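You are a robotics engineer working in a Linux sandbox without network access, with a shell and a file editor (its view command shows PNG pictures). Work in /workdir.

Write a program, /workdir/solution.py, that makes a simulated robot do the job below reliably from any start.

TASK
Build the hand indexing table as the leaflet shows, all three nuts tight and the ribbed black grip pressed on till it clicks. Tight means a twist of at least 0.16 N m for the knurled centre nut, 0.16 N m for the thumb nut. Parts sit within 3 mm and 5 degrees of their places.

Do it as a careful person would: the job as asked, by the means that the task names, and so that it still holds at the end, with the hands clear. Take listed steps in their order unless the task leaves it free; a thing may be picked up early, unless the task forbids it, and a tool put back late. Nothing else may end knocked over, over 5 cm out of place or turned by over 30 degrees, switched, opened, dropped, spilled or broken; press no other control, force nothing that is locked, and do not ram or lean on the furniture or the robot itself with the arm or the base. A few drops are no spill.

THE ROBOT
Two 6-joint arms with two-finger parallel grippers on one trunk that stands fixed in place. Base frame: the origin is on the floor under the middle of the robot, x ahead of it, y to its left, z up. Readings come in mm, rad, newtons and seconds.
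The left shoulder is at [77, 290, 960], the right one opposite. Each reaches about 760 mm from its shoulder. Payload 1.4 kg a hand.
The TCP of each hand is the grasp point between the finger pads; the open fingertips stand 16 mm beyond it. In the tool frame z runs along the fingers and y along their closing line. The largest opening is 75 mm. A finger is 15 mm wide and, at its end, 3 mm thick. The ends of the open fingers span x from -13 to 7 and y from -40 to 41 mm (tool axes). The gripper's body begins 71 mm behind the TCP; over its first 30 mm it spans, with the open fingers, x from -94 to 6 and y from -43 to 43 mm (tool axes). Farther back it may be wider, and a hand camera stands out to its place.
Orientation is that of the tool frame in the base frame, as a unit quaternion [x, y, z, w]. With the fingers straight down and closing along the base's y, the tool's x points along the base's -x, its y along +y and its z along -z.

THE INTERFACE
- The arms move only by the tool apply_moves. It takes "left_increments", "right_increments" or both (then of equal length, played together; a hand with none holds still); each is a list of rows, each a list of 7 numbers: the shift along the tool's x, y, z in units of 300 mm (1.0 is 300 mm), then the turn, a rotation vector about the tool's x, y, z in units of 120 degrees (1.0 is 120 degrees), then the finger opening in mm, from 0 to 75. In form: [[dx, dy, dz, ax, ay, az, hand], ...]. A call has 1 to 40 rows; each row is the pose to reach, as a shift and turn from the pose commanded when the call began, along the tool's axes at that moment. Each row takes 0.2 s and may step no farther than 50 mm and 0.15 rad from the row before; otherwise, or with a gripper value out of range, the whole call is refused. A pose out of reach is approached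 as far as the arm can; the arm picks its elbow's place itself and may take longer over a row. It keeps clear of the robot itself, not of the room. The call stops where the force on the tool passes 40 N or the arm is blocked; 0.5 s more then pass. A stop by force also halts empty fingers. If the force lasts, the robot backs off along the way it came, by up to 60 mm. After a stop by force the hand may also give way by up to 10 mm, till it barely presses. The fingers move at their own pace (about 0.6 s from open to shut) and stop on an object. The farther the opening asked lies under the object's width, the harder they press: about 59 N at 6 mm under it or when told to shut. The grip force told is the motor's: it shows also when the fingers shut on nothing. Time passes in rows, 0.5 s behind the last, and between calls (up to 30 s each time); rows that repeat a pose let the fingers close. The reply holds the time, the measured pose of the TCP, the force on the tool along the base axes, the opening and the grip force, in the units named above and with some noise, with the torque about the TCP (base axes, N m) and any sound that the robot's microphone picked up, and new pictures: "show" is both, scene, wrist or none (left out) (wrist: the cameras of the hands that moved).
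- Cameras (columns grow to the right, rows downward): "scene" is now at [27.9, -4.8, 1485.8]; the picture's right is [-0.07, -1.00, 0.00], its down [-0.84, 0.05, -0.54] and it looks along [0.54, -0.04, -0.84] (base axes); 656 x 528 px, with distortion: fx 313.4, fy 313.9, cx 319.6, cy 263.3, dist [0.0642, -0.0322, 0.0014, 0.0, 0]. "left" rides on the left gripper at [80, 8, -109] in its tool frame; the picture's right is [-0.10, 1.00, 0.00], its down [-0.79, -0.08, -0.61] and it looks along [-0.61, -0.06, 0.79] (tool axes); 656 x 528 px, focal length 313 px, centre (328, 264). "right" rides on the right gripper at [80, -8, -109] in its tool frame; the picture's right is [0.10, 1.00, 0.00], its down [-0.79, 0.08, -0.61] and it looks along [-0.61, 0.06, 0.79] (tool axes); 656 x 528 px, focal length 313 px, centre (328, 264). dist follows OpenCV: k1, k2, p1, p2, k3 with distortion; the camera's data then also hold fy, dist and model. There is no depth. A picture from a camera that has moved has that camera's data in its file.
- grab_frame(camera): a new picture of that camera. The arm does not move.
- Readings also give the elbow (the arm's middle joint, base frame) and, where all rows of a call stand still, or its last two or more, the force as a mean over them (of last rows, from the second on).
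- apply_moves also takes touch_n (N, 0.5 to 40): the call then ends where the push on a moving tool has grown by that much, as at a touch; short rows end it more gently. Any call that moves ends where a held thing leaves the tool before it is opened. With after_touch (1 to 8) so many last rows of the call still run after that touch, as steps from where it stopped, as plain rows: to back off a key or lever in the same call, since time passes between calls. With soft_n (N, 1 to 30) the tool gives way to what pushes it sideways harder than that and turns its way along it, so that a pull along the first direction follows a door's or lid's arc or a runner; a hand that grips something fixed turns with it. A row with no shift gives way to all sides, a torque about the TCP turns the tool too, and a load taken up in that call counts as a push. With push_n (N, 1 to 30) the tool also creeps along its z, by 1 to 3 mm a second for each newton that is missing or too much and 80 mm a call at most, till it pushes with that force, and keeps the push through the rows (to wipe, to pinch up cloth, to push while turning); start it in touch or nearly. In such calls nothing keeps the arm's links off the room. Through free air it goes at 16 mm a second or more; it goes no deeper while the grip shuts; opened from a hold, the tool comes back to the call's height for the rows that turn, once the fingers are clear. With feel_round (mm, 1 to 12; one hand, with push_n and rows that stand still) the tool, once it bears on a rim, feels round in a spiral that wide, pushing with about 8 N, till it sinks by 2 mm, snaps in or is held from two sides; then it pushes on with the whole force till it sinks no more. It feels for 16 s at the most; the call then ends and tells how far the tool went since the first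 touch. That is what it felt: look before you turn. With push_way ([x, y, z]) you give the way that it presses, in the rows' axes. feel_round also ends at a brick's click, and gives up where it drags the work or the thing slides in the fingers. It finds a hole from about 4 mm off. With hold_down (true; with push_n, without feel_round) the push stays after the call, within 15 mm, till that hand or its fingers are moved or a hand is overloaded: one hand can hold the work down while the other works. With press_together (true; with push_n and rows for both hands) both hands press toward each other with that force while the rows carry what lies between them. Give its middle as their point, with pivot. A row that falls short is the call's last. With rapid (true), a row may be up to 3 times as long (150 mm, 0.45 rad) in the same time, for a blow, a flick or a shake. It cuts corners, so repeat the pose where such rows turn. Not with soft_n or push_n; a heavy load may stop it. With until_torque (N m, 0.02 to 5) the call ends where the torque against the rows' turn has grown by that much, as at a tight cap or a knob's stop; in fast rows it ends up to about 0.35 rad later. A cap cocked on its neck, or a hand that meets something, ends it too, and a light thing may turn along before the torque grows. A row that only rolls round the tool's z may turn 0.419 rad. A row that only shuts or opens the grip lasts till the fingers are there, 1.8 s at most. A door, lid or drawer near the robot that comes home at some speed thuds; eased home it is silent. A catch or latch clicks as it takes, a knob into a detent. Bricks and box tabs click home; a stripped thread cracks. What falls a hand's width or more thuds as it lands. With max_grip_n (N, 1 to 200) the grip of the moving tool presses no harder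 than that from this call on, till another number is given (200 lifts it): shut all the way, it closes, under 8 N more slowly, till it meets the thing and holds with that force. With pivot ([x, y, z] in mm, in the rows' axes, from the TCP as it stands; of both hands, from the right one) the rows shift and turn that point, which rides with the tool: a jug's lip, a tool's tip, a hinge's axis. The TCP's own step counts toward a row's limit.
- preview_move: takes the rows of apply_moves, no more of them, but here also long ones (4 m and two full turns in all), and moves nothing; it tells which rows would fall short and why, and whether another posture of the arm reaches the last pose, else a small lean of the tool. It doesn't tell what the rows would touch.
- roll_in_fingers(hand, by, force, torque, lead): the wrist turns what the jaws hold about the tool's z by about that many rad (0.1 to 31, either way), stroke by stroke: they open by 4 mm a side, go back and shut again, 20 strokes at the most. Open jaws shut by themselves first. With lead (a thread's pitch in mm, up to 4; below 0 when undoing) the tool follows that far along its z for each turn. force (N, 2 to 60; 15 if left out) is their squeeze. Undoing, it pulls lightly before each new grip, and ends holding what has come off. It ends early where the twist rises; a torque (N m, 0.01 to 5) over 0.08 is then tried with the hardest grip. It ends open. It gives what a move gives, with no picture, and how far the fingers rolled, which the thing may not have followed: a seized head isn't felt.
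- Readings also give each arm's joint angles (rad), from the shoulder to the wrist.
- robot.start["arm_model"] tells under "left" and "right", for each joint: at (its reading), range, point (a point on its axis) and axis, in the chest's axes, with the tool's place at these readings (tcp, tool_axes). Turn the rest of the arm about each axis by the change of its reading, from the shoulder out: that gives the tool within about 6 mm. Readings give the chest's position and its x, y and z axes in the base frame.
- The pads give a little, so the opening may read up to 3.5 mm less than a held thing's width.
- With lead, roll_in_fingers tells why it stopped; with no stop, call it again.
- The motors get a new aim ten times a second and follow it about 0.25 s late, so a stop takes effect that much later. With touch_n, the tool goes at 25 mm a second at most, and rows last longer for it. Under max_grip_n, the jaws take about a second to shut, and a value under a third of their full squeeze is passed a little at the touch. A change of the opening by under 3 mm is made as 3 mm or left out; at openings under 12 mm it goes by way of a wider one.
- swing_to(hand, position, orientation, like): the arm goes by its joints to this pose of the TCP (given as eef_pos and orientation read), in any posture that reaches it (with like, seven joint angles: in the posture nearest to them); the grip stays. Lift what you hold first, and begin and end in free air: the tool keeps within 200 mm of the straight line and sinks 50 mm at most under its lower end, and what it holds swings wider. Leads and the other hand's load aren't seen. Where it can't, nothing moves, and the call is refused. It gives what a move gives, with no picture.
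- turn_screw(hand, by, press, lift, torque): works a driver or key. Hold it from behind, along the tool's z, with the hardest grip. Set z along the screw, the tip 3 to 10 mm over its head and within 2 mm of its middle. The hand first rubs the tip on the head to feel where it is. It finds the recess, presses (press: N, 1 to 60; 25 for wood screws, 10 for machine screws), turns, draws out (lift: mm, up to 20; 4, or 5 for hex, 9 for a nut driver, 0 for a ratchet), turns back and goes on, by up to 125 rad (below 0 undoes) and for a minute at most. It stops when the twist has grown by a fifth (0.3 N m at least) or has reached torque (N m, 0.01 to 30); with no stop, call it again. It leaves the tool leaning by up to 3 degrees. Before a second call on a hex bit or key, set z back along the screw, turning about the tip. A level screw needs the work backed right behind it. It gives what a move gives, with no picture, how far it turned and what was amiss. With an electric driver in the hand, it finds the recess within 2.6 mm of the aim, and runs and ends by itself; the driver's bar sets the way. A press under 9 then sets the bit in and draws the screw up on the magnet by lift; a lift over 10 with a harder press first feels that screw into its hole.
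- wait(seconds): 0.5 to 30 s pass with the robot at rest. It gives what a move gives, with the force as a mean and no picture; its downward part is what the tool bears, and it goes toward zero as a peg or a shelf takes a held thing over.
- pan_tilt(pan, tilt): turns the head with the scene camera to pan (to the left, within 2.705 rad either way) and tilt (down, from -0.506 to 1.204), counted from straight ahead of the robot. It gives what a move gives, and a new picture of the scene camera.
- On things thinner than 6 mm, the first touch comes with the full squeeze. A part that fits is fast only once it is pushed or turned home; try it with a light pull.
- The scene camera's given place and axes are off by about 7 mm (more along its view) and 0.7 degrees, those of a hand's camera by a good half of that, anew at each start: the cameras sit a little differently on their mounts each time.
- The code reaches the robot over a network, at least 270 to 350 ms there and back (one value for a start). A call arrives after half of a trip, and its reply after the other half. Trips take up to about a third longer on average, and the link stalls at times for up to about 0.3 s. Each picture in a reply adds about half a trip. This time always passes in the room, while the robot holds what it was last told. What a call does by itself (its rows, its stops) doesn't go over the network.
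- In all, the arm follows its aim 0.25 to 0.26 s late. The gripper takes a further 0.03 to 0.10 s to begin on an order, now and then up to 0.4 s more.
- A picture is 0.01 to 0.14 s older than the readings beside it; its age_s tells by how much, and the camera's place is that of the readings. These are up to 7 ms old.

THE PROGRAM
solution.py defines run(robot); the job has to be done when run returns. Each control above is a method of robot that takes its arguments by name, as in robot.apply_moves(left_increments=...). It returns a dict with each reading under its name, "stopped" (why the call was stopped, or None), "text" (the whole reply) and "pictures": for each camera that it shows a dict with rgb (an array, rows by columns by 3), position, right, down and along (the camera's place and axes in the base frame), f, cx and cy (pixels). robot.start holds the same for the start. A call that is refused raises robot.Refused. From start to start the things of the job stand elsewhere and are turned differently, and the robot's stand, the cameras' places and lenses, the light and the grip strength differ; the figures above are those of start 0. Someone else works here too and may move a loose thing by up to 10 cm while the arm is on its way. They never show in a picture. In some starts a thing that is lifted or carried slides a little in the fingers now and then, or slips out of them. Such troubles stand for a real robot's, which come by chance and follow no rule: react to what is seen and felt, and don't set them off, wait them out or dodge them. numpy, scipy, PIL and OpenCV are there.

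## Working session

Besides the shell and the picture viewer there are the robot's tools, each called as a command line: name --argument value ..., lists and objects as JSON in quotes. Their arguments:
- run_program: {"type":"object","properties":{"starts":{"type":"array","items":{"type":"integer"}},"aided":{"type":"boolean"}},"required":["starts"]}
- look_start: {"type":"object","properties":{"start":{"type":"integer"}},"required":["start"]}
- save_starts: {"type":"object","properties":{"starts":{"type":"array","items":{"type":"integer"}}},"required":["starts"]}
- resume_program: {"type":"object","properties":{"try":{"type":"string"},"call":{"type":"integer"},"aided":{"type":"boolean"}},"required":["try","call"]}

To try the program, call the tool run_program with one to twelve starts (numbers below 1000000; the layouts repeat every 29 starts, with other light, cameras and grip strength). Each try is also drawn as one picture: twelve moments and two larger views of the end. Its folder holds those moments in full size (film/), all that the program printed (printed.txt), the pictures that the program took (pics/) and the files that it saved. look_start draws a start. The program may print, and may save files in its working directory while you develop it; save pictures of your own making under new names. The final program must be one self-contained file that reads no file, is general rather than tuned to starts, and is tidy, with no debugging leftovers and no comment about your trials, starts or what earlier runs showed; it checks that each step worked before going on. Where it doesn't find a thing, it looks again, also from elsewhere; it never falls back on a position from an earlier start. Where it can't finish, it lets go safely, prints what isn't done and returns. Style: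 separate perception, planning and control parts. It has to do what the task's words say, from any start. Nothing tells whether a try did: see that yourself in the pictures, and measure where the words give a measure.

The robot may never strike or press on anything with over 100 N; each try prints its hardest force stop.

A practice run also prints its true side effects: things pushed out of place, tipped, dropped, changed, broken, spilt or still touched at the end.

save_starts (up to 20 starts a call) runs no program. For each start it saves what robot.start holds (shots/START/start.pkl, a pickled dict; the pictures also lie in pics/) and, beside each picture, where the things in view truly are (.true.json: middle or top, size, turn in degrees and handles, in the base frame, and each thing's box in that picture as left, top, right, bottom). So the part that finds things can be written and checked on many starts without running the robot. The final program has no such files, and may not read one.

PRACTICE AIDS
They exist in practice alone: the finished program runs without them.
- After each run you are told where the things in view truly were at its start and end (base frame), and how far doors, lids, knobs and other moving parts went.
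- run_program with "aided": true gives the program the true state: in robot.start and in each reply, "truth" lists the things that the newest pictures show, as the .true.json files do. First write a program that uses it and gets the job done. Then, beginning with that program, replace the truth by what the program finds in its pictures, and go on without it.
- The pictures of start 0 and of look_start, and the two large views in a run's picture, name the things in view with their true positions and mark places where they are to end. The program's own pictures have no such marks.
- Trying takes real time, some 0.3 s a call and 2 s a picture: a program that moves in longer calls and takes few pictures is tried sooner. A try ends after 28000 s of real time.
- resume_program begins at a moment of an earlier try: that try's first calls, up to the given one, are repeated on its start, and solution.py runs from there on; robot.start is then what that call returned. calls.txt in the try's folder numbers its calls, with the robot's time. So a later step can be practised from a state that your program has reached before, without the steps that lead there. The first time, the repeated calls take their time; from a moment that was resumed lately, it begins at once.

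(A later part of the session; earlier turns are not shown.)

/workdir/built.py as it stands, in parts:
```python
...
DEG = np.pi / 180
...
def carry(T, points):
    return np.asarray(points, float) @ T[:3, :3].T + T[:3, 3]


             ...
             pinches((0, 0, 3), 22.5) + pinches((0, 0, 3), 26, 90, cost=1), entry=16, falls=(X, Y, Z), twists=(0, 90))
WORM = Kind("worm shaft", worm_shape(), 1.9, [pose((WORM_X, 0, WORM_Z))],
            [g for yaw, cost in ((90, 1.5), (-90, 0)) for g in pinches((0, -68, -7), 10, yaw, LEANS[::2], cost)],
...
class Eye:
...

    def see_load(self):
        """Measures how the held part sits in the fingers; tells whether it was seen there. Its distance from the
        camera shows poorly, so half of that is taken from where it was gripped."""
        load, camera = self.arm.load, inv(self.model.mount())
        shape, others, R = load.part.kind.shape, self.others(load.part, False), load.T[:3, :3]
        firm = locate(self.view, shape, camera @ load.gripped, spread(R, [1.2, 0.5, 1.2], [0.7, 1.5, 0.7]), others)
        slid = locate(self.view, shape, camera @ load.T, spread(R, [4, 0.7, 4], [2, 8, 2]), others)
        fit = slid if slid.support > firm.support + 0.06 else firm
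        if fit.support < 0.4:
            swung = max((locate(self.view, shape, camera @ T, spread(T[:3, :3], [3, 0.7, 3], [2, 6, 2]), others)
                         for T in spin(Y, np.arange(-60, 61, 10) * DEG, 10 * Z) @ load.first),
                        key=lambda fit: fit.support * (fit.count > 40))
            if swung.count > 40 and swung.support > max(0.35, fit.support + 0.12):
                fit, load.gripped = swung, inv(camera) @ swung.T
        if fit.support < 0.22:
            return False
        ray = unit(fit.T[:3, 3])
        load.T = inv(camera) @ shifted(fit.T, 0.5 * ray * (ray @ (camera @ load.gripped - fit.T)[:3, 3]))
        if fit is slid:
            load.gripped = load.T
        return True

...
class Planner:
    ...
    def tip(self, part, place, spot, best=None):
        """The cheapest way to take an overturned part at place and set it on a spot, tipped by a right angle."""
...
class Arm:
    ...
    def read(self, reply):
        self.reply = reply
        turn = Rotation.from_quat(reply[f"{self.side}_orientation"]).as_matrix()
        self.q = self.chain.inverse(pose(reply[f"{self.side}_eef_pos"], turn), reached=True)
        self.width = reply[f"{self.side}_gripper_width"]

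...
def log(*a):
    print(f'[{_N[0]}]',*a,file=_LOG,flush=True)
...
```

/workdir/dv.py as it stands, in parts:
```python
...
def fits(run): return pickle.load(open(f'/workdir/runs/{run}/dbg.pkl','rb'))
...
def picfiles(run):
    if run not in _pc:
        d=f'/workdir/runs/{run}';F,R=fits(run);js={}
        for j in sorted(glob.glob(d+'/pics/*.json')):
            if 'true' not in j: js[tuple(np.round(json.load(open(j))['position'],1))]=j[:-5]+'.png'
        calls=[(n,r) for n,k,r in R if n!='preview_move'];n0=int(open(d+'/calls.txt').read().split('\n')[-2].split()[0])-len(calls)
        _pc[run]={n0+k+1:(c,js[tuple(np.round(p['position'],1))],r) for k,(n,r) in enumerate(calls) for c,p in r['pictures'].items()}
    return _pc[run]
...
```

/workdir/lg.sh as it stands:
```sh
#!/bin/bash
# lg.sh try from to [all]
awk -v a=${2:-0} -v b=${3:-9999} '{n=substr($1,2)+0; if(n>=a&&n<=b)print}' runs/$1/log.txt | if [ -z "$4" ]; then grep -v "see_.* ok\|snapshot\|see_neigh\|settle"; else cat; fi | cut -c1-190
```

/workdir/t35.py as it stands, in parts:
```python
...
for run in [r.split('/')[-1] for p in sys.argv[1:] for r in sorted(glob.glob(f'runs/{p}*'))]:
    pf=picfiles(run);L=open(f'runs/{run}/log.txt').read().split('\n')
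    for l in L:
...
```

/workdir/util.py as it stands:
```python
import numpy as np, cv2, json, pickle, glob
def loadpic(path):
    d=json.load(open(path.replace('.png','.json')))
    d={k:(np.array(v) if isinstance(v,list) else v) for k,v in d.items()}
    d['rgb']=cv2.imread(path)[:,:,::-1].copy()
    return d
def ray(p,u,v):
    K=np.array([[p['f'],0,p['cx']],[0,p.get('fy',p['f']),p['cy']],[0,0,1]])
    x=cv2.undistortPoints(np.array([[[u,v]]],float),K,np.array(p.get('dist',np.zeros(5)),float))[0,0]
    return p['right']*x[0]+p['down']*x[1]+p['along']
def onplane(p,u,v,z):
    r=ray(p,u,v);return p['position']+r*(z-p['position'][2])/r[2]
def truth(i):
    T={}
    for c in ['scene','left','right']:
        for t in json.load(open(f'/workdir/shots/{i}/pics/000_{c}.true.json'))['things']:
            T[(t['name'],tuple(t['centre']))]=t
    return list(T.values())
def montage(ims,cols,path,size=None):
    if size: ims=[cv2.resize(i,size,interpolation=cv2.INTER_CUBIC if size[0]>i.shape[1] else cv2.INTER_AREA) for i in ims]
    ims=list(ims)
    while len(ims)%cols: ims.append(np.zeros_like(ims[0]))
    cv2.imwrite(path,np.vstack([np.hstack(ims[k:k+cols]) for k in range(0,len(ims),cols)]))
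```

```bash
cd /workdir && sed -n 1,156p src/b_models.py; cat src/h_control.py
```

```text
# ======================================================================================
# Models: each part's axes are those it has in the finished table. The table's own frame
# has its origin on the bench under the spindle, x away from the robot and z up.
# ======================================================================================

BENCH = 740.0
WORM_X, WORM_Z, PEDESTAL_Y, PIN_SPACING = -43.6, 36.6, 44.0, 17.0


def lathe(profile, colour, at=(0, 0), axis=2, sharp=25 * DEG):
    """A convex turned body from (radius, place along the axis) pairs."""
    count = len(ring(profile[0][0]))
    return Solid(np.vstack([np.insert(ring(r, count) + at, axis, h, axis=1) for r, h in profile]), colour, sharp)


def base_shape():
    def outline(inset, z):
        return [(x + (10 - inset) * np.cos(a), y + (10 - inset) * np.sin(a), z)
                for k, (x, y) in enumerate([(46, 50), (-70, 50), (-70, -50), (46, -50)])
                for a in (90 * k + np.arange(0, 91, 15)) * DEG]

    solids = [Solid(outline(0, 0) + outline(0, 12.5) + outline(1.5, 14), "grey"),
              rod(7.9, (14, 84.5), "light"), rod(3.9, (84.5, 93), "light")]
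    for s in (1, -1):
        across = (s * PEDESTAL_Y - 6.9, s * PEDESTAL_Y + 6.9)
        solids += [lathe([(4.75, 14), (4.75, 14.5), (2.8, 16.3)], "dark", at, sharp=55 * DEG)
                   for at in ((43, s * 47), (-69, s * 18))]
        solids += [box((WORM_X + t * 10.4, WORM_X + t * 23.9), across, (14, 36.6), "grey") for t in (1, -1)]
        solids += [box((WORM_X - 10.4, WORM_X + 10.4), across, (14, 23.3), "grey"),
                   rod(2.85, (36.6, 45.8), "light", (WORM_X + PIN_SPACING, s * PEDESTAL_Y)),
                   rod(2.9, (36.6, 58.1), "light", (WORM_X - PIN_SPACING, s * PEDESTAL_Y))]
    return Shape(solids)


def bearing_shape():
    return Shape([rod(23.8, (12.2, 17), "steel"), rod(23.8, (0, 4.8), "steel")],
                 [hole(8.1, 17 * Z, Z), hole(8.1, 0 * Z, -Z)], [rod(21.3, (4.8, 12.2), "dark")])


def wheel_shape():
    return Shape([rod(33.6, (0, 11.8), "brass"), rod(17.8, (11.8, 30), "brass")],
                 [hole(8.1, 30 * Z, Z), hole(8.1, 0 * Z, -Z)])


def plate_shape():
    marks = [hole(8.3, 26 * Z, Z), hole(8.3, 0 * Z, -Z)]
    for k in range(4):
        slot = carry(flat(0, 0, 12, k * np.pi / 2), [(45, 3.75, 0), (24, 3.75, 0), (24, -3.75, 0), (45, -3.75, 0)])
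        marks += [line(a, b, Z) for a, b in zip(slot, slot[1:])]
    return Shape([rod(47.55, (0, 12), "steel"), rod(17.8, (12, 26), "steel")], marks)


def nut_shape(radius, collar, bore, colour):
    return Shape([rod(radius, (3.4, 14), colour), rod(collar, (0, 3.4), colour)],
                 [hole(bore, 14 * Z, Z), hole(bore, 0 * Z, -Z)])


def arch(radius, centre, side, up):
    """The half of a hole's rim that lies up (1) or down (-1) from its centre, on a face towards side * y."""
    rim = hole(radius, np.array(centre), side * Y)
    rim[:, 9:12] = -up * Z
    return rim[(rim[:, 2] - centre[2]) * up > 0]


def shell_shape():
    solids, marks = [], []
    for s in (1, -1):
        solids += [box((s * 6, s * 10.2), (-7.5, 7.5), (3.2, 16), "brass")]
        solids += [box((s * 6, s * 13.05), (t * 7.5, t * 11.25), (0, 16), "brass") for t in (1, -1)]
        marks += [arch(6, (0, s * 11.25, 16), s, -1), line((-6, s * 11.25, 0), (6, s * 11.25, 0), s * Y)]
    return Shape(solids, marks, [box((-6, 6), (-11.25, 11.25), (3.2, 10), "brass")])


def clamp_shape():
    legs = [box((s * 6, s * 23.95), (-6.9, 6.9), (0, 6), "red") for s in (1, -1)]
    holes = [hole(3.15, np.array([s * PIN_SPACING, 0, z]), n) for s in (1, -1) for z, n in ((15.4, Z), (0, -Z))]
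    shape = Shape([box((-23.95, 23.95), (-6.9, 6.9), (6, 15.4), "red")] + legs, holes)
    notch = (np.abs(shape.edges[:, 0]) < 6.1) & (np.abs(shape.edges[:, 2] - 3.1) < 3)
    shape.edges = np.vstack([shape.edges[~notch]] + [arch(6, (0, s * 6.9, 0), s, 1) for s in (1, -1)])
    return shape


def worm_shape():
    """The thread's outline is too jagged to serve as an edge."""
    spans = ((5.95, (-61, 55.8)), (4.9, (-74.6, -61)), (8.9, (-31.4, -26.9)), (8.9, (26.9, 31.4)))
    thread = rod(10.7, (-17.8, 17.8), "steel", axis=1)
    return Shape([rod(r, span, "steel", axis=1) for r, span in spans], plain=[thread])


def cradle_solids():
    posts = [box((s * 6.5, s * 15.9), (t * 39.9, t * 47.9), (-16.3, 2.4), "light") for s in (1, -1) for t in (1, -1)]
    return [box((-20, 20), (-56, 56), (-16.7, -16.3), "light")] + posts


def grip_shape():
    return Shape([lathe([(20, 11), (20, -8.6), (18.4, -10.2)], "dark", axis=1)],
                 [hole(4.4, 11 * Y, Y), hole(12.5, -10.2 * Y, -Y)], [rod(12.3, (-10.25, -9), "steel", axis=1)])


def stand_solids():
    rails = [box((s * 13.6, s * 18.7), (-17.8, 17.8), (-20.6, -16.1), "light") for s in (1, -1)]
    return [box((-26, 26), (-20, 20), (-21, -20.6), "light")] + rails


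def gear_shape():
    return Shape([rod(26, (0, 18), "orange")], [hole(5.5, 18 * Z, Z)])


def leaflet_shape():
    """A leaning card; its top edge hardly shows against the wall."""
    side = [(0, 0), (193, 0), (134, 265)]
    shape = Shape([Solid([(x, y, z) for x, z in side for y in (-210, 210)], "light", spacing=6)])
    shape.edges = shape.edges[shape.edges[:, 2] < 200]
    return shape


@lru_cache(maxsize=None)
def finger_shape(opening):
    """The two fingers at a whole number of millimetres apart, in the tool's frame."""
    # z, x at the camera's side, x at the back, y inside, y outside
    sections = [(15.5, 6, -6.5, 0, 2.8), (-5, 6, -24, 0.3, 6.5), (-11, 6, -30, 0.5, 7.6), (-50, 7, -78, 2.5, 24),
                (-64, 7, -94, 3, 25.5)]
    return Shape([], plain=[
        Solid([(x, s * (y + opening / 2), c[0]) for c in pair for x in c[1:3] for y in c[3:]], "dark", spacing=3)
        for s in (1, -1) for pair in zip(sections, sections[1:])])


def wrist_shape():
    """The gripper's body, the wrist behind it, and the camera on its stalk."""
    boxes = [((-94, 9), (-46, 46), (-101, -61)), ((-84, -4), (-42, 42), (-215, -101)),
             ((-4, 80), (-14, 14), (-140, -108)), ((66, 106), (-28, 28), (-142, -100))]
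    return Shape([], plain=[Solid([(x, y, z) for x in xs for y in ys for z in zs], "dark", spacing=4)
                            for xs, ys, zs in boxes])


@lru_cache(maxsize=None)
def hand_marks(opening):
    """The edges of the hand that its own camera sees."""
    lines = [([(5.44, -0.69, 15), (6.33, 2.36, 15), (5.84, 7.48, -11.3), (6.3, 23.6, -51.2)], X),
             ([(5.44, -0.69, 15), (8.86, 2.55, -50)], X),
             ([(-5.89, -0.08, 15), (-23.57, 0.31, -5), (-39.59, 1.63, -22)], -Y)]
    marks = [hole(1.08, np.array([2.13, y, -80.0]), -Z) for y in (-19.94, 0, 19.94)] * 3
    for flip in ([1, 1, 1], [1, -1, 1]):
        for points, normal in lines:
            points = (points + Y * opening / 2) * flip
            marks += [line(a, b, normal * flip) for a, b in zip(points, points[1:])]
    return Shape([], marks, [box((-84, -4), (-42, 42), (-215, -150), "dark")])


BASE, LEAFLET, WRIST = base_shape(), leaflet_shape(), wrist_shape()
PALM = Shape([], plain=WRIST.solids[:2])
LEAFLET_FOOT = Shape([Solid([(x, y, z) for x, z in ((0, 0), (25, 0), (25, 50)) for y in (-210, 210)], "light")])
PLATFORM = Shape([], plain=[Solid([(x, y, z) for x in (-100, 173) for y in (-420, 420) for z in (700, 915)], "dark",
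                                  spacing=8)])


# ======================================================================================
# Control I: moving one arm. Its joints are soft and stick, so rows lead the way they go.
# ======================================================================================

ROW_UNITS = np.r_[np.full(3, 300.0), np.full(3, 120 * DEG)]
STIFFNESS = np.array([75.0, 80, 80, 10, 10, 10])  # N m for each rad that a joint is off its aim
FRICTION = np.array([0.13, 0.42, 0.38, 0.24, 0.22, 0.25]) * DEG  # how far each joint trails its aim
DITHER = np.array([0.3, 1.0, 1.0, 0.6, 0.5, 0.7]) * DEG


class Trouble(Exception):
    """A step didn't go as planned; the message says what was seen or felt."""


class Stopped(Trouble):
    """The robot ended a move before its last row."""


class NoWay(Trouble):
    """A hand hasn't set out, since no free way was found for it."""


class Miss(Trouble):
    """A part that is still in the hand didn't go home."""


@dataclass
class Load:
    part: Part
    width: float
    T: np.ndarray  # the part's pose in the tool's frame
    gripped: np.ndarray  # the same, when it last slid
    first: np.ndarray  # the same, when the fingers closed
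    lay: np.ndarray  # its orientation in the room at that time

    @property
    def body(self):
        return self.part.kind.shape, self.T


class Arm:
    def __init__(self, robot, side):
        start = robot.start
        self.robot, self.side, self.load = robot, side, None
        self.over = None  # the tool pose that the hand hovers for
        self.exit = None  # while the hand is close among things: a Stance whose pose is in free air
        self.chain = Chain(start["arm_model"][side], pose(start["chest position"], np.transpose(start["chest axes"])))
        self.read(start)
        self.model = Calibration(self.chain, inv(self.chain.forward(self.q)) @ View(start["pictures"][side]).T)
        self.aim, self.opening = self.q, min(75.0, self.width)

    def read(self, reply):
        self.reply = reply
        turn = Rotation.from_quat(reply[f"{self.side}_orientation"]).as_matrix()
        self.q = self.chain.inverse(pose(reply[f"{self.side}_eef_pos"], turn), reached=True)
        self.width = reply[f"{self.side}_gripper_width"]

    @property
    def T(self):
        return self.model.tool(self.q)

    def bodies(self):
        return [(finger_shape(round(self.width)), self.T), (WRIST, self.T)]

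    @property
    def twist(self):
        """The torque about the vertical with which the hand turns something clockwise."""
        return self.reply[f"{self.side}_wrist_torque"][2]

    @property
    def point(self):
        """Where forces act, in the tool's frame: at the middle of the load."""
        return carry(self.load.T, self.load.part.kind.shape.middle) if self.load else 0 * Z

    def give(self, q, push=0 * Z):
        """How far beyond q the joints must aim to bear the load and to push with a force."""
        weight = self.load.part.kind.weight if self.load else 0
        return self.chain.torques(q, self.point, push + weight * Z) / STIFFNESS

    def play(self, path, opening=None, push=0 * Z, **options):
        """Runs rows of joints; opening and push are one value or one for each row."""
        if not np.isfinite(path).all():
            raise Trouble(f"the {self.side} arm doesn't reach that far")
        aims, openings = [self.aim], [self.opening]
        for q, width in zip(np.clip(path + self.give(path, push), *self.chain.limits.T),
                            np.broadcast_to(self.opening if opening is None else opening, len(path))):
            count = 1 + int(max(np.divide(apart(*self.chain.forward(np.array([aims[-1], q]))), (45, 0.145))))
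            aims += list(np.linspace(aims[-1], q, count + 1)[1:])
            openings += [width] * count
        for first in range(1, len(aims), 40):
            chunk = slice(first, first + 40)
            start = inv(self.chain.forward(self.aim))
            rows = [[*(to_twist(start @ T) / ROW_UNITS).tolist(), float(width)]
                    for T, width in zip(self.chain.forward(np.array(aims[chunk])), openings[chunk])]
            try:
                self.read(self.robot.apply_moves(**{f"{self.side}_increments": rows}, **options))
            except self.robot.Refused as refusal:
                raise Trouble(f"a move of the {self.side} arm was refused: {refusal}") from refusal
            self.aim, self.opening = aims[chunk][-1], openings[chunk][-1]
            short = [key for key in self.reply if key.startswith(f"{self.side} hand")]
            if self.reply["stopped"] or short:
                self.trust_readings()
                raise Stopped(f"the {self.side} arm stopped: {self.reply['stopped'] or short[0]}")

    def lead(self, path):
        """The rows that make the joints follow a path in spite of their friction."""
        path = np.vstack([self.q, path])
        stuck, rows = np.zeros(6), []
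        for before, q in zip(path, path[1:]):
            stuck = np.clip(stuck + 3 * (q - before), -FRICTION, FRICTION)
            rows.append(q + stuck)
        return np.array(rows)

    def glide(self, waypoints, opening=None, step=32):
        """Goes through joint waypoints, easing in and out."""
        points = np.vstack([self.q] + list(waypoints))
        lengths = np.r_[0, np.cumsum((np.abs(np.diff(points, axis=0)) * JOINT_LEVERS).max(1) + 1e-6)]
        fine = np.array([np.interp(np.linspace(0, lengths[-1], 60), lengths, joint) for joint in points.T]).T
        tools = self.chain.forward(fine)
        steps = [max(d / step, a / 0.1) for d, a in (apart(A, B) for A, B in zip(tools, tools[1:]))]
        effort = np.r_[0, np.cumsum(steps) + 1e-9 * np.arange(1, 60)]
        count = int(effort[-1]) + 3
        speed = np.minimum(1, np.minimum(np.arange(count) + 0.5, count - 0.5 - np.arange(count)) / 2)
        marks = np.cumsum(speed) / speed.sum() * effort[-1]
        self.play(self.lead(np.array([np.interp(marks, effort, joint) for joint in fine.T]).T), opening)

    def straight(self, T, step):
        """Joints along the straight line from here to a tool pose."""
        here = self.T
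        turn, count = rotvec(here[:3, :3].T @ T[:3, :3]), int(np.ceil(max(np.divide(apart(here, T), (step, 0.05)))))
        shares = np.linspace(0, 1, max(count, 1) + 1)[1:]
        return self.model.joints(np.array([pose((1 - s) * here[:3, 3] + s * T[:3, 3], here[:3, :3] @ rot(turn * s))
                                           for s in shares]))

    def line(self, T, step=10, opening=None, **options):
        self.play(self.lead(self.straight(T, step)), opening, **options)

    def settle(self, T, opening=None):
        """Goes to a near pose and shakes the friction out; what is left is the command's own error."""
        q = self.model.joints(T)
        swings = np.repeat([1, -0.8, 0.62, -0.46, 0.32, -0.2, 0], 2)[:-1]
        self.play(np.vstack([self.straight(T, 12), q + swings[:, None] * DITHER]), opening)
        if apart(self.T, T)[0] > 12:
            raise Stopped(f"the {self.side} hand is held off its way")
        self.trust_readings()

    def trust_readings(self):
        """Takes the place where the free arm has come to rest for the one that it was told."""
        self.aim = self.q + self.give(self.q)

    def wiggle(self, T, way, level):
        """Presses the load along a way while it circles and rocks about a pose, the more the higher the level."""
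        count = np.arange(26)
        swell = np.minimum(1, np.minimum(count + 1, 25 - count) / 5)[:, None]
        u = unit(np.cross(way, X))
        circle, rock = (swell * (np.outer(np.cos(a), u) + np.outer(np.sin(a), np.cross(way, u)))
                        for a in (count * 2 * np.pi / 7, count * 2 * np.pi / -11))
        rock = 0.5 * rock + np.outer(np.sin(count * 2 * np.pi / 9), way) * swell
        centre = carry(T, self.point)
        tools = [pose(centre + 1.3 * level * c, rot(r * (0.6 + 0.5 * level) * DEG)) @ pose(-centre) @ T
                 for c, r in zip(circle, rock)]
        self.play(self.lead(self.model.joints(np.array(tools))), push=(1.5 + 0.8 * level) * way)

    def slide(self, T, push):
        """Draws the load to a pose while it pushes with a force."""
        path = np.linspace(self.q, self.model.joints(T), 4)[[0, 1, 2, 3, 3]]
        self.play(self.lead(path), push=push)

    def fingers(self, opening, **options):
        """Moves the fingers while the arm stays where it is and pushes on nothing."""
        self.play(np.array([self.q] * 4), opening, **options)

    def view(self):
        view = View(self.robot.grab_frame(camera=self.side)["pictures"][self.side])
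        self.q = self.chain.inverse(view.T @ inv(self.model.nominal_mount), reached=True)
        return view
```

```bash
cd /workdir && export OMP_NUM_THREADS=1 OPENBLAS_NUM_THREADS=1 && cat > t38.py <<'EOF'
# worm grips: widths after gripping, zooms
from dv import *
import re
ims=[]
for r in sorted(glob.glob('runs/03[3-7]*')):
    run=r[5:]
    try: L=open(r+'/log.txt').read().split('\n')
    except: continue
    w=False
    for i,l in enumerate(L):
        if '== ' in l: w='worm shaft' in l;head=l
        if w and 'gripped' in l:
            n=int(l.split(']')[0][1:]);pf=picfiles(run);F,R=fits(run);side=head.split()[4]
            calls=[(a,r) for a,k,r in R if a!='preview_move'];n0=int(open(r+'/calls.txt').read().split('\n')[-2].split()[0])-len(calls)
            ws=[calls[k-n0-1][1].get(side+'_gripper_width') for k in range(n,n+9) if k-n0-1<len(calls)]
            fs=[f for f in F if f['what']=='see_load' and n<f['n']<n+12]
            out=[]
            for f in fs[:4]:
                T=f['mount']@f['T'];ax=T[:3,1];tip=carry(T,[0,-74.6,0])
                out.append('%.2f %3.0f (%.1f %.1f)'%(f['support'],np.arctan2(ax[2],ax[0])/DEG,tip[0],tip[2]))
            print(run,n,head.split('lean')[1][:3],ws[0],ws[2],ws[4],ws[-1],'|'.join(out))
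            k=min([k for k in pf if k>n],default=None)
            if k:
                im=cv2.imread(pf[k][1])[150:290,270:390];im=cv2.resize(im,None,fx=1.5,fy=1.5,interpolation=cv2.INTER_CUBIC);cv2.putText(im,f'{run[9:]} {ws[0]}',(3,14),0,.5,(0,0,255),2);ims.append(im)
montage(ims,8,'m.png',(180,210))
EOF
python3 t38.py
```

```text
033_start29 201  45 9.2 None None 9.2 0.47   1 (-6.6 6.9)|0.44   0 (-6.7 7.0)|0.40  -5 (-5.3 5.9)|0.43  -4 (-6.8 7.4)
033_start31 176  38 9.4 None None 9.4 0.37   1 (-4.9 8.9)|0.39  14 (-4.5 7.8)|0.41   8 (-4.7 8.7)|0.42   9 (-4.7 8.4)
033_start33 197  48 10.8 None None 9.3 0.58 151 (4.3 3.6)|0.62 141 (1.4 2.5)|0.62 142 (0.3 4.0)|0.59 141 (1.2 2.8)
033_start35 310  12 10.8 None None 9.4 0.39  20 (-6.3 7.8)|0.44  17 (-4.8 6.9)|0.45  17 (-4.8 7.0)|0.36  21 (-4.7 7.4)
033_start35 332  10 9.2 None 9.2 None 0.36  12 (-5.6 6.6)|0.38  11 (-5.4 6.7)|0.34   3 (-5.9 7.2)|0.34   5 (-6.4 7.4)
033_start37 202  38 9.2 None None 9.2 0.51  -0 (-6.5 10.8)|0.48  -1 (-6.7 11.3)|0.48  -1 (-6.6 11.1)|0.47  -1 (-6.4 10.8)
033_start62 202  48 9.0 None None 9.0 0.36 160 (4.1 9.5)|0.43 161 (4.5 9.0)|0.37 161 (5.5 7.5)|0.42 161 (5.4 7.7)
034_start35 310  12 9.2 None None None 0.49  12 (-5.9 9.4)|0.54   9 (-5.4 9.3)|0.48  10 (-5.4 9.0)|0.48  10 (-5.4 9.0)
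034_start35 334  21 9.0 None 9.0 9.0 0.35  19 (-4.2 11.5)|0.33  21 (-3.0 8.6)|0.39  16 (-3.4 9.1)|0.42  16 (-3.5 9.6)
035_start100 173  42 8.9 None None None 0.47 -19 (-4.6 15.8)|0.44 -20 (-4.5 15.7)|0.43 -20 (-4.4 15.5)|0.47 -20 (-5.0 16.5)
035_start101 181  12 9.0 None None None 0.52  12 (-3.7 10.9)|0.50   9 (-3.3 10.6)|0.50  12 (-3.2 10.4)|0.53  11 (-3.0 10.2)
035_start102 168  30 11.0 None None None 0.43 -18 (-8.3 13.5)|0.48  -7 (-10.1 12.9)|0.49  -7 (-9.7 12.3)|0.52  -1 (-8.8 9.3)
035_start103 151  18 9.0 None None None 0.53  12 (-5.5 7.4)|0.52  10 (-5.3 7.7)|0.46  12 (-5.5 7.6)|0.48  12 (-5.6 7.8)
035_start104 183  18 9.1 None None None 0.40  19 (-4.8 10.4)|0.44  29 (-3.5 6.8)|0.41  18 (-3.9 8.4)|0.47  25 (-3.4 8.0)
035_start105 191  18 9.2 None None None 0.41  16 (-7.3 11.2)|0.53  10 (-5.6 9.5)|0.43   9 (-5.5 9.4)|0.41  10 (-5.8 9.4)
035_start106 171  30 9.4 None None None 0.45  19 (-4.9 9.5)|0.47  21 (-4.3 7.1)|0.46  22 (-4.6 7.4)|0.48  22 (-4.5 7.2)
035_start107 166  30 10.9 None None None 0.50  -7 (-9.1 10.0)|0.46  -2 (-11.6 10.6)|0.56   1 (-8.9 7.6)|0.56   2 (-8.9 7.5)
035_start108 163  52 9.1 None None None 0.63   1 (-6.3 8.9)|0.59   1 (-6.6 9.3)|0.61   1 (-6.2 8.8)|0.58   1 (-6.2 8.8)
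035_start109 209  53 10.8 None None None 0.62   1 (-8.8 8.2)|0.50   1 (-9.3 8.7)|0.54   1 (-9.1 8.4)|0.53   2 (-9.2 8.7)
035_start111 199  52 9.3 0.0 0.0 0.0 
036_start112 219  52 9.2 None None None 0.55   0 (-6.5 7.9)|0.66   0 (-6.6 7.9)|0.60   0 (-6.4 7.7)|0.61   0 (-6.5 7.9)
036_start113 232  45 9.3 None None None 0.54   1 (-5.5 9.8)|0.62  10 (-4.6 8.4)|0.58  16 (-4.5 8.2)|0.54  18 (-4.5 8.6)
036_start114 190  10 9.3 None None None 0.58  11 (-5.8 11.1)|0.58   9 (-6.0 12.0)|0.53  11 (-5.7 11.0)|0.48  11 (-5.6 11.0)
036_start115 368  10 9.1 None None None 0.46 170 (5.1 10.2)|0.41 170 (5.3 10.0)|0.40 170 (5.7 9.5)|0.37 170 (4.9 10.5)
036_start117 190  15 9.2 9.2 0.0 74.7 
036_start118 207  38 9.2 None 0.0 75.1 0.48   0 (-7.2 9.0)
036_start119 175  42 8.9 8.9 0.0 0.0 
036_start119 203  38 10.8 None None None 0.46   0 (-9.0 11.0)|0.42  -1 (-8.3 10.1)|0.52  -1 (-7.9 9.5)|0.53  -1 (-7.9 9.5)
036_start120 296  48 9.1 None None None 0.40 160 (4.6 10.1)|0.46 160 (4.9 9.6)|0.41 160 (5.4 8.8)|0.40 160 (5.6 8.6)
036_start121 264  45 9.1 None 0.0 74.9 0.58   0 (-3.9 9.2)
036_start121 291  10 10.6 None None None 0.56  -4 (-5.8 10.2)|0.56  -5 (-5.6 10.0)|0.61  -6 (-4.5 8.7)|0.60  -7 (-4.0 8.2)
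036_start122 228  12 9.2 None None None 0.61  12 (-5.0 6.6)|0.53  15 (-5.2 6.3)|0.57  12 (-4.5 5.7)|0.60  10 (-4.9 6.8)
036_start123 175  38 9.1 None None None 0.57   2 (-7.1 8.1)|0.63   1 (-6.9 7.9)|0.66   1 (-6.8 7.7)|0.66   1 (-6.8 7.7)
037_start124 284  38 9.3 None None None 0.60   0 (-5.4 8.9)|0.47  -0 (-5.6 9.5)|0.56   0 (-5.6 9.3)|0.56   0 (-5.6 9.4)
037_start125 232  12 9.0 None None None 0.53  11 (-6.2 10.6)|0.55   9 (-6.6 11.7)|0.53   9 (-6.5 11.4)|0.53   8 (-6.4 11.4)
037_start126 145  18 9.1 9.1 0.0 74.9 
037_start126 165  69 9.1 None None None 0.59  20 (-2.9 8.0)|0.56  21 (-2.6 7.0)|0.48  20 (-3.5 8.3)|0.51  20 (-3.7 8.7)
037_start127 225  53 9.1 None 0.0 74.9 0.46   1 (-7.1 8.9)
037_start127 256  29 18.9 None None None 0.47 176 (68.5 10.0)|0.52 176 (68.6 9.8)|0.44 175 (69.6 7.8)|0.45 175 (69.4 8.4)
037_start128 231  48 9.2 None None None 0.50 -20 (-5.2 13.5)|0.43 -20 (-4.9 12.9)|0.41 -20 (-6.3 14.6)|0.44 -20 (-4.8 12.4)
037_start129 181  42 10.7 None None None 0.56 -20 (-7.1 10.7)|0.59  -2 (-9.1 8.5)|0.64   0 (-7.1 8.0)|0.67  -1 (-6.4 7.2)
037_start130 183  12 9.2 None None None 0.66  15 (-5.4 7.5)|0.62  14 (-4.9 6.8)|0.60  14 (-5.0 7.0)|0.61  14 (-5.0 7.0)
037_start131 176  30 11.0 None 11.0 11.0 0.43  -7 (-8.4 11.3)
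037_start132 193  18 9.1 None 0.0 0.0 0.57  11 (-5.9 8.1)
037_start132 223  47 9.1 None None None 0.62   0 (-6.2 9.8)|0.60   1 (-6.3 9.8)|0.65   0 (-5.9 9.2)|0.67   1 (-6.1 9.4)
037_start133 172  18 9.2 None None None 0.57  14 (-5.2 8.0)|0.62  16 (-4.4 7.3)|0.54  14 (-4.9 8.3)|0.55  16 (-4.6 7.6)
037_start134 342  18 9.1 None None None 0.40  11 (-5.6 9.7)|0.58  10 (-5.7 9.9)|0.48   7 (-4.8 9.3)|0.49  10 (-5.6 9.8)
037_start135 226  30 11.1 None None 11.1 0.31  42 (-3.3 1.4)|0.37  67 (-3.4 5.7)
```

View /workdir/m.png

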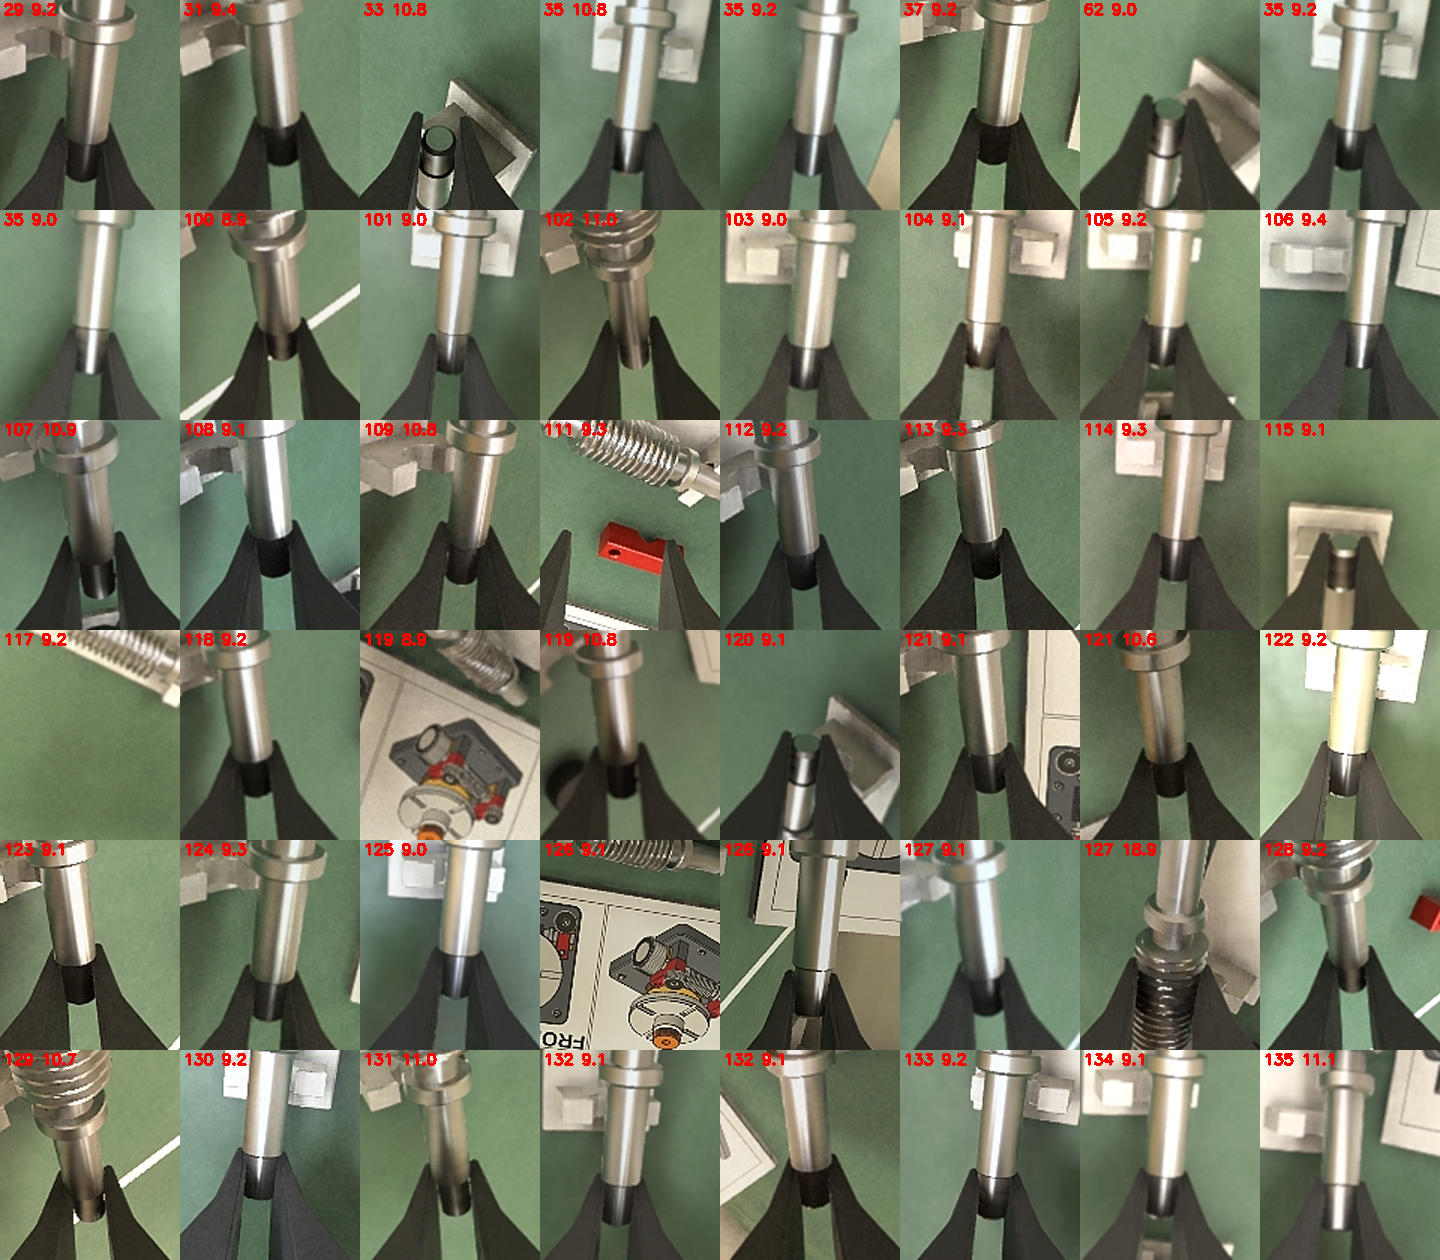

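```bash
cd /workdir && ./lg.sh 037_start133 376 450 all | grep -v "see_base\|travel" | cut -c1-170 | tail -50; echo; ./lg.sh 037_start128 645 700 | cut -c1-170
```

```text
[404] see_perched left hand grip ok sup [0.24] n 246 d [ 1.79  4.58  1.78 -1.89 -0.13 -0.78] cam moved [0. 0. 0.] 0.1s
[404] see_part left hand grip ok sup [0.24] n 246 d [ 1.79  4.58  1.78 -1.89 -0.13 -0.78] cam moved [0. 0. 0.] 0.1s
[404] TROUBLE it isn't where it was
[404] snapshot find
[410]    spot 0.70 [582. 304. 765.]
[410]    spot 0.55 [580. 247. 762.]
[410]    spot 0.23 [626. 318. 782.]
[410]    hunt [582. 304. 765.] 45 [([192.94, 0.47], [0.23, 0.48, 0.47]), ([155.91, 0.45], [0.23, 0.48, 0.42]), ([153.1, 0.45], [0.22, 0.51, 0.4])]
[410]    FOUND hand grip 0.47 [579. 270. 766.] down [-0. -0. -1.] perched tilt 45
[410] snapshot hand grip
[412] see_perched left hand grip ok sup [0.37] n 192 d [-0.72  0.61  1.72 -3.84 -0.04  0.56] cam moved [0. 0. 0.] 0.1s
[412] see_part left hand grip ok sup [0.37] n 192 d [-0.72  0.61  1.72 -3.84 -0.04  0.56] cam moved [0. 0. 0.] 0.1s
[412] == hand grip left final lean 22 t 1148.9
[413]   settle l err [-0.6  0.2  0.5] extra weight 0.01 w 41.0
[414] see_perched left hand grip ok sup [0.24] n 190 d [ 0.09  3.33  2.29 -0.52 -0.01  0.61] cam moved [0. 0. 0.] 0.1s
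[414] see_part left hand grip ok sup [0.24] n 190 d [ 0.09  3.33  2.29 -0.52 -0.01  0.61] cam moved [0. 0. 0.] 0.1s
[414] TROUBLE it doesn't lie as it did a moment ago
[418] see_perched left hand grip ok sup [0.34] n 192 d [-1.61  0.87 -0.04 -3.02  0.03 -0.4 ] cam moved [0. 0. 0.] 0.1s
[418] see_part left hand grip ok sup [0.34] n 192 d [-1.61  0.87 -0.04 -3.02  0.03 -0.4 ] cam moved [0. 0. 0.] 0.1s
[418] == hand grip left final lean 19 t 1164.3
[419]   settle l err [-0.8  0.1  3.5] extra weight -0.35 w 41.0
[420] see_perched left hand grip ok sup [0.36] n 192 d [ 0.8   2.13  0.54 -4.44 -0.01  0.64] cam moved [0. 0. 0.] 0.1s
[420] see_part left hand grip ok sup [0.36] n 192 d [ 0.8   2.13  0.54 -4.44 -0.01  0.64] cam moved [0. 0. 0.] 0.1s
[424] TROUBLE the fingers closed to 0.0 mm instead of 21.25
[426] snapshot find
[432]    spot 0.65 [589. 311. 775.]
[432]    spot 0.47 [581. 234. 762.]
[432]    hunt [589. 311. 775.] 45 [([162.5, 0.46], [0.21, 0.52, 0.39]), ([125.65, 0.43], [0.21, 0.48, 0.38]), ([124.18, 0.42], [0.22, 0.43, 0.41])]
[432]    FOUND hand grip 0.46 [583. 283. 761.] down [-0. -0. -1.] perched tilt 137
[432] snapshot hand grip
[434] see_perched left hand grip ok sup [0.34] n 192 d [ 3.19 -0.22  0.94 -3.54  0.02  0.6 ] cam moved [0. 0. 0.] 0.1s
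[434] see_part left hand grip ok sup [0.34] n 192 d [ 3.19 -0.22  0.94 -3.54  0.02  0.6 ] cam moved [0. 0. 0.] 0.1s
[434] == hand grip left final lean 24 t 1221.2
[435]   settle l err [-1.8 -2.5  3. ] extra weight 0.14 w 41.8
[436] see_perched left hand grip ok sup [0.35] n 190 d [ 3.01  1.45 -0.29 -5.17  0.06 -0.23] cam moved [0. 0. 0.] 0.1s
[436] see_part left hand grip ok sup [0.35] n 190 d [ 3.01  1.45 -0.29 -5.17  0.06 -0.23] cam moved [0. 0. 0.] 0.1s
[440] TROUBLE the fingers closed to 0.0 mm instead of 21.25
[442] snapshot find
[448]    spot 0.57 [591. 309. 782.]
[448]    hunt [591. 309. 782.] 35 [([137.52, 0.44], [0.24, 0.32, 0.57]), ([60.3, 0.27], [0.2, 0.23, 0.31]), ([57.28, 0.26], [0.22, 0.24, 0.28])]
[450]    spot 0.74 [592. 313. 785.]
[450]    spot 0.57 [ 522. -263.  767.]
[450]    spot 0.55 [433. 338. 770.]
[450]    spot 0.50 [556. 293. 836.]
[450]    spot 0.48 [648. 338. 761.]
[450]    spot 0.45 [ 335. -422.  762.]
[450]    spot 0.44 [ 478. -170.  781.]
[450]    spot 0.43 [386.  13. 802.]
[450]    spot 0.42 [391. 313. 822.]
[450]    spot 0.39 [ 508. -120.  765.]

[647]   travel left 2 off 7.2
[654]    feed 0 depth 1.5 aside [-0.4 -0.   0. ] f 0.50 off 1.8
[654]    first stroke 26 6
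[657]    pull 0.28175816148723243
[661] apply_moves {'stopped': 'stopped in row 2 (left hand): the force on the tool passed its limit at 40 N (the readings are from after the stop); the commanded pose is 
[661] TROUBLE the left arm stopped: stopped in row 2 (left hand): the force on the tool passed its limit at 40 N (the readings are from after the stop); the commanded pos
[661] SKEW under nut
[661]    stroke left 27
[662]   travel left 1 off 5.1
[668]    turn -0.03 lag [ 0.   0.2 -0.4  0.4  0.   0.5] w 35.0 52.1
[671]    stroke left 27
[672]   travel left 1 off 1.3
[684]    twists [0.08, 0.02, 0.05, 0.05, 0.07, 0.01]
[685]    height 2.6 sag 0.0
[687]    turn 0.05 lag [-0.  -0.5  0.6 -0.3  0.4 -0.2] w 30.6 29.0
[688]    height -3.4 sag -1.6
[690]    turn 0.03 lag [-0.   0.1 -0.2  0.5  0.1 -0.6] w 30.9 27.8
[691]    height 2.4 sag 0.5
[693]    turn 0.03 lag [-0.1  0.7 -1.5  1.2 -0.  -0.4] w 30.6 29.8
[694]    height -2.0 sag -1.0
[696]    turn 0.07 lag [ 0.   0.6 -0.8  0.8  0.2 -0.6] w 30.9 29.3
[697]    height 1.3 sag 0.2
[699]    turn 0.05 lag [ 0.   0.1 -0.1  0.2  0.1 -0.6] w 30.6 28.5
[700]    height -2.5 sag -0.6
```

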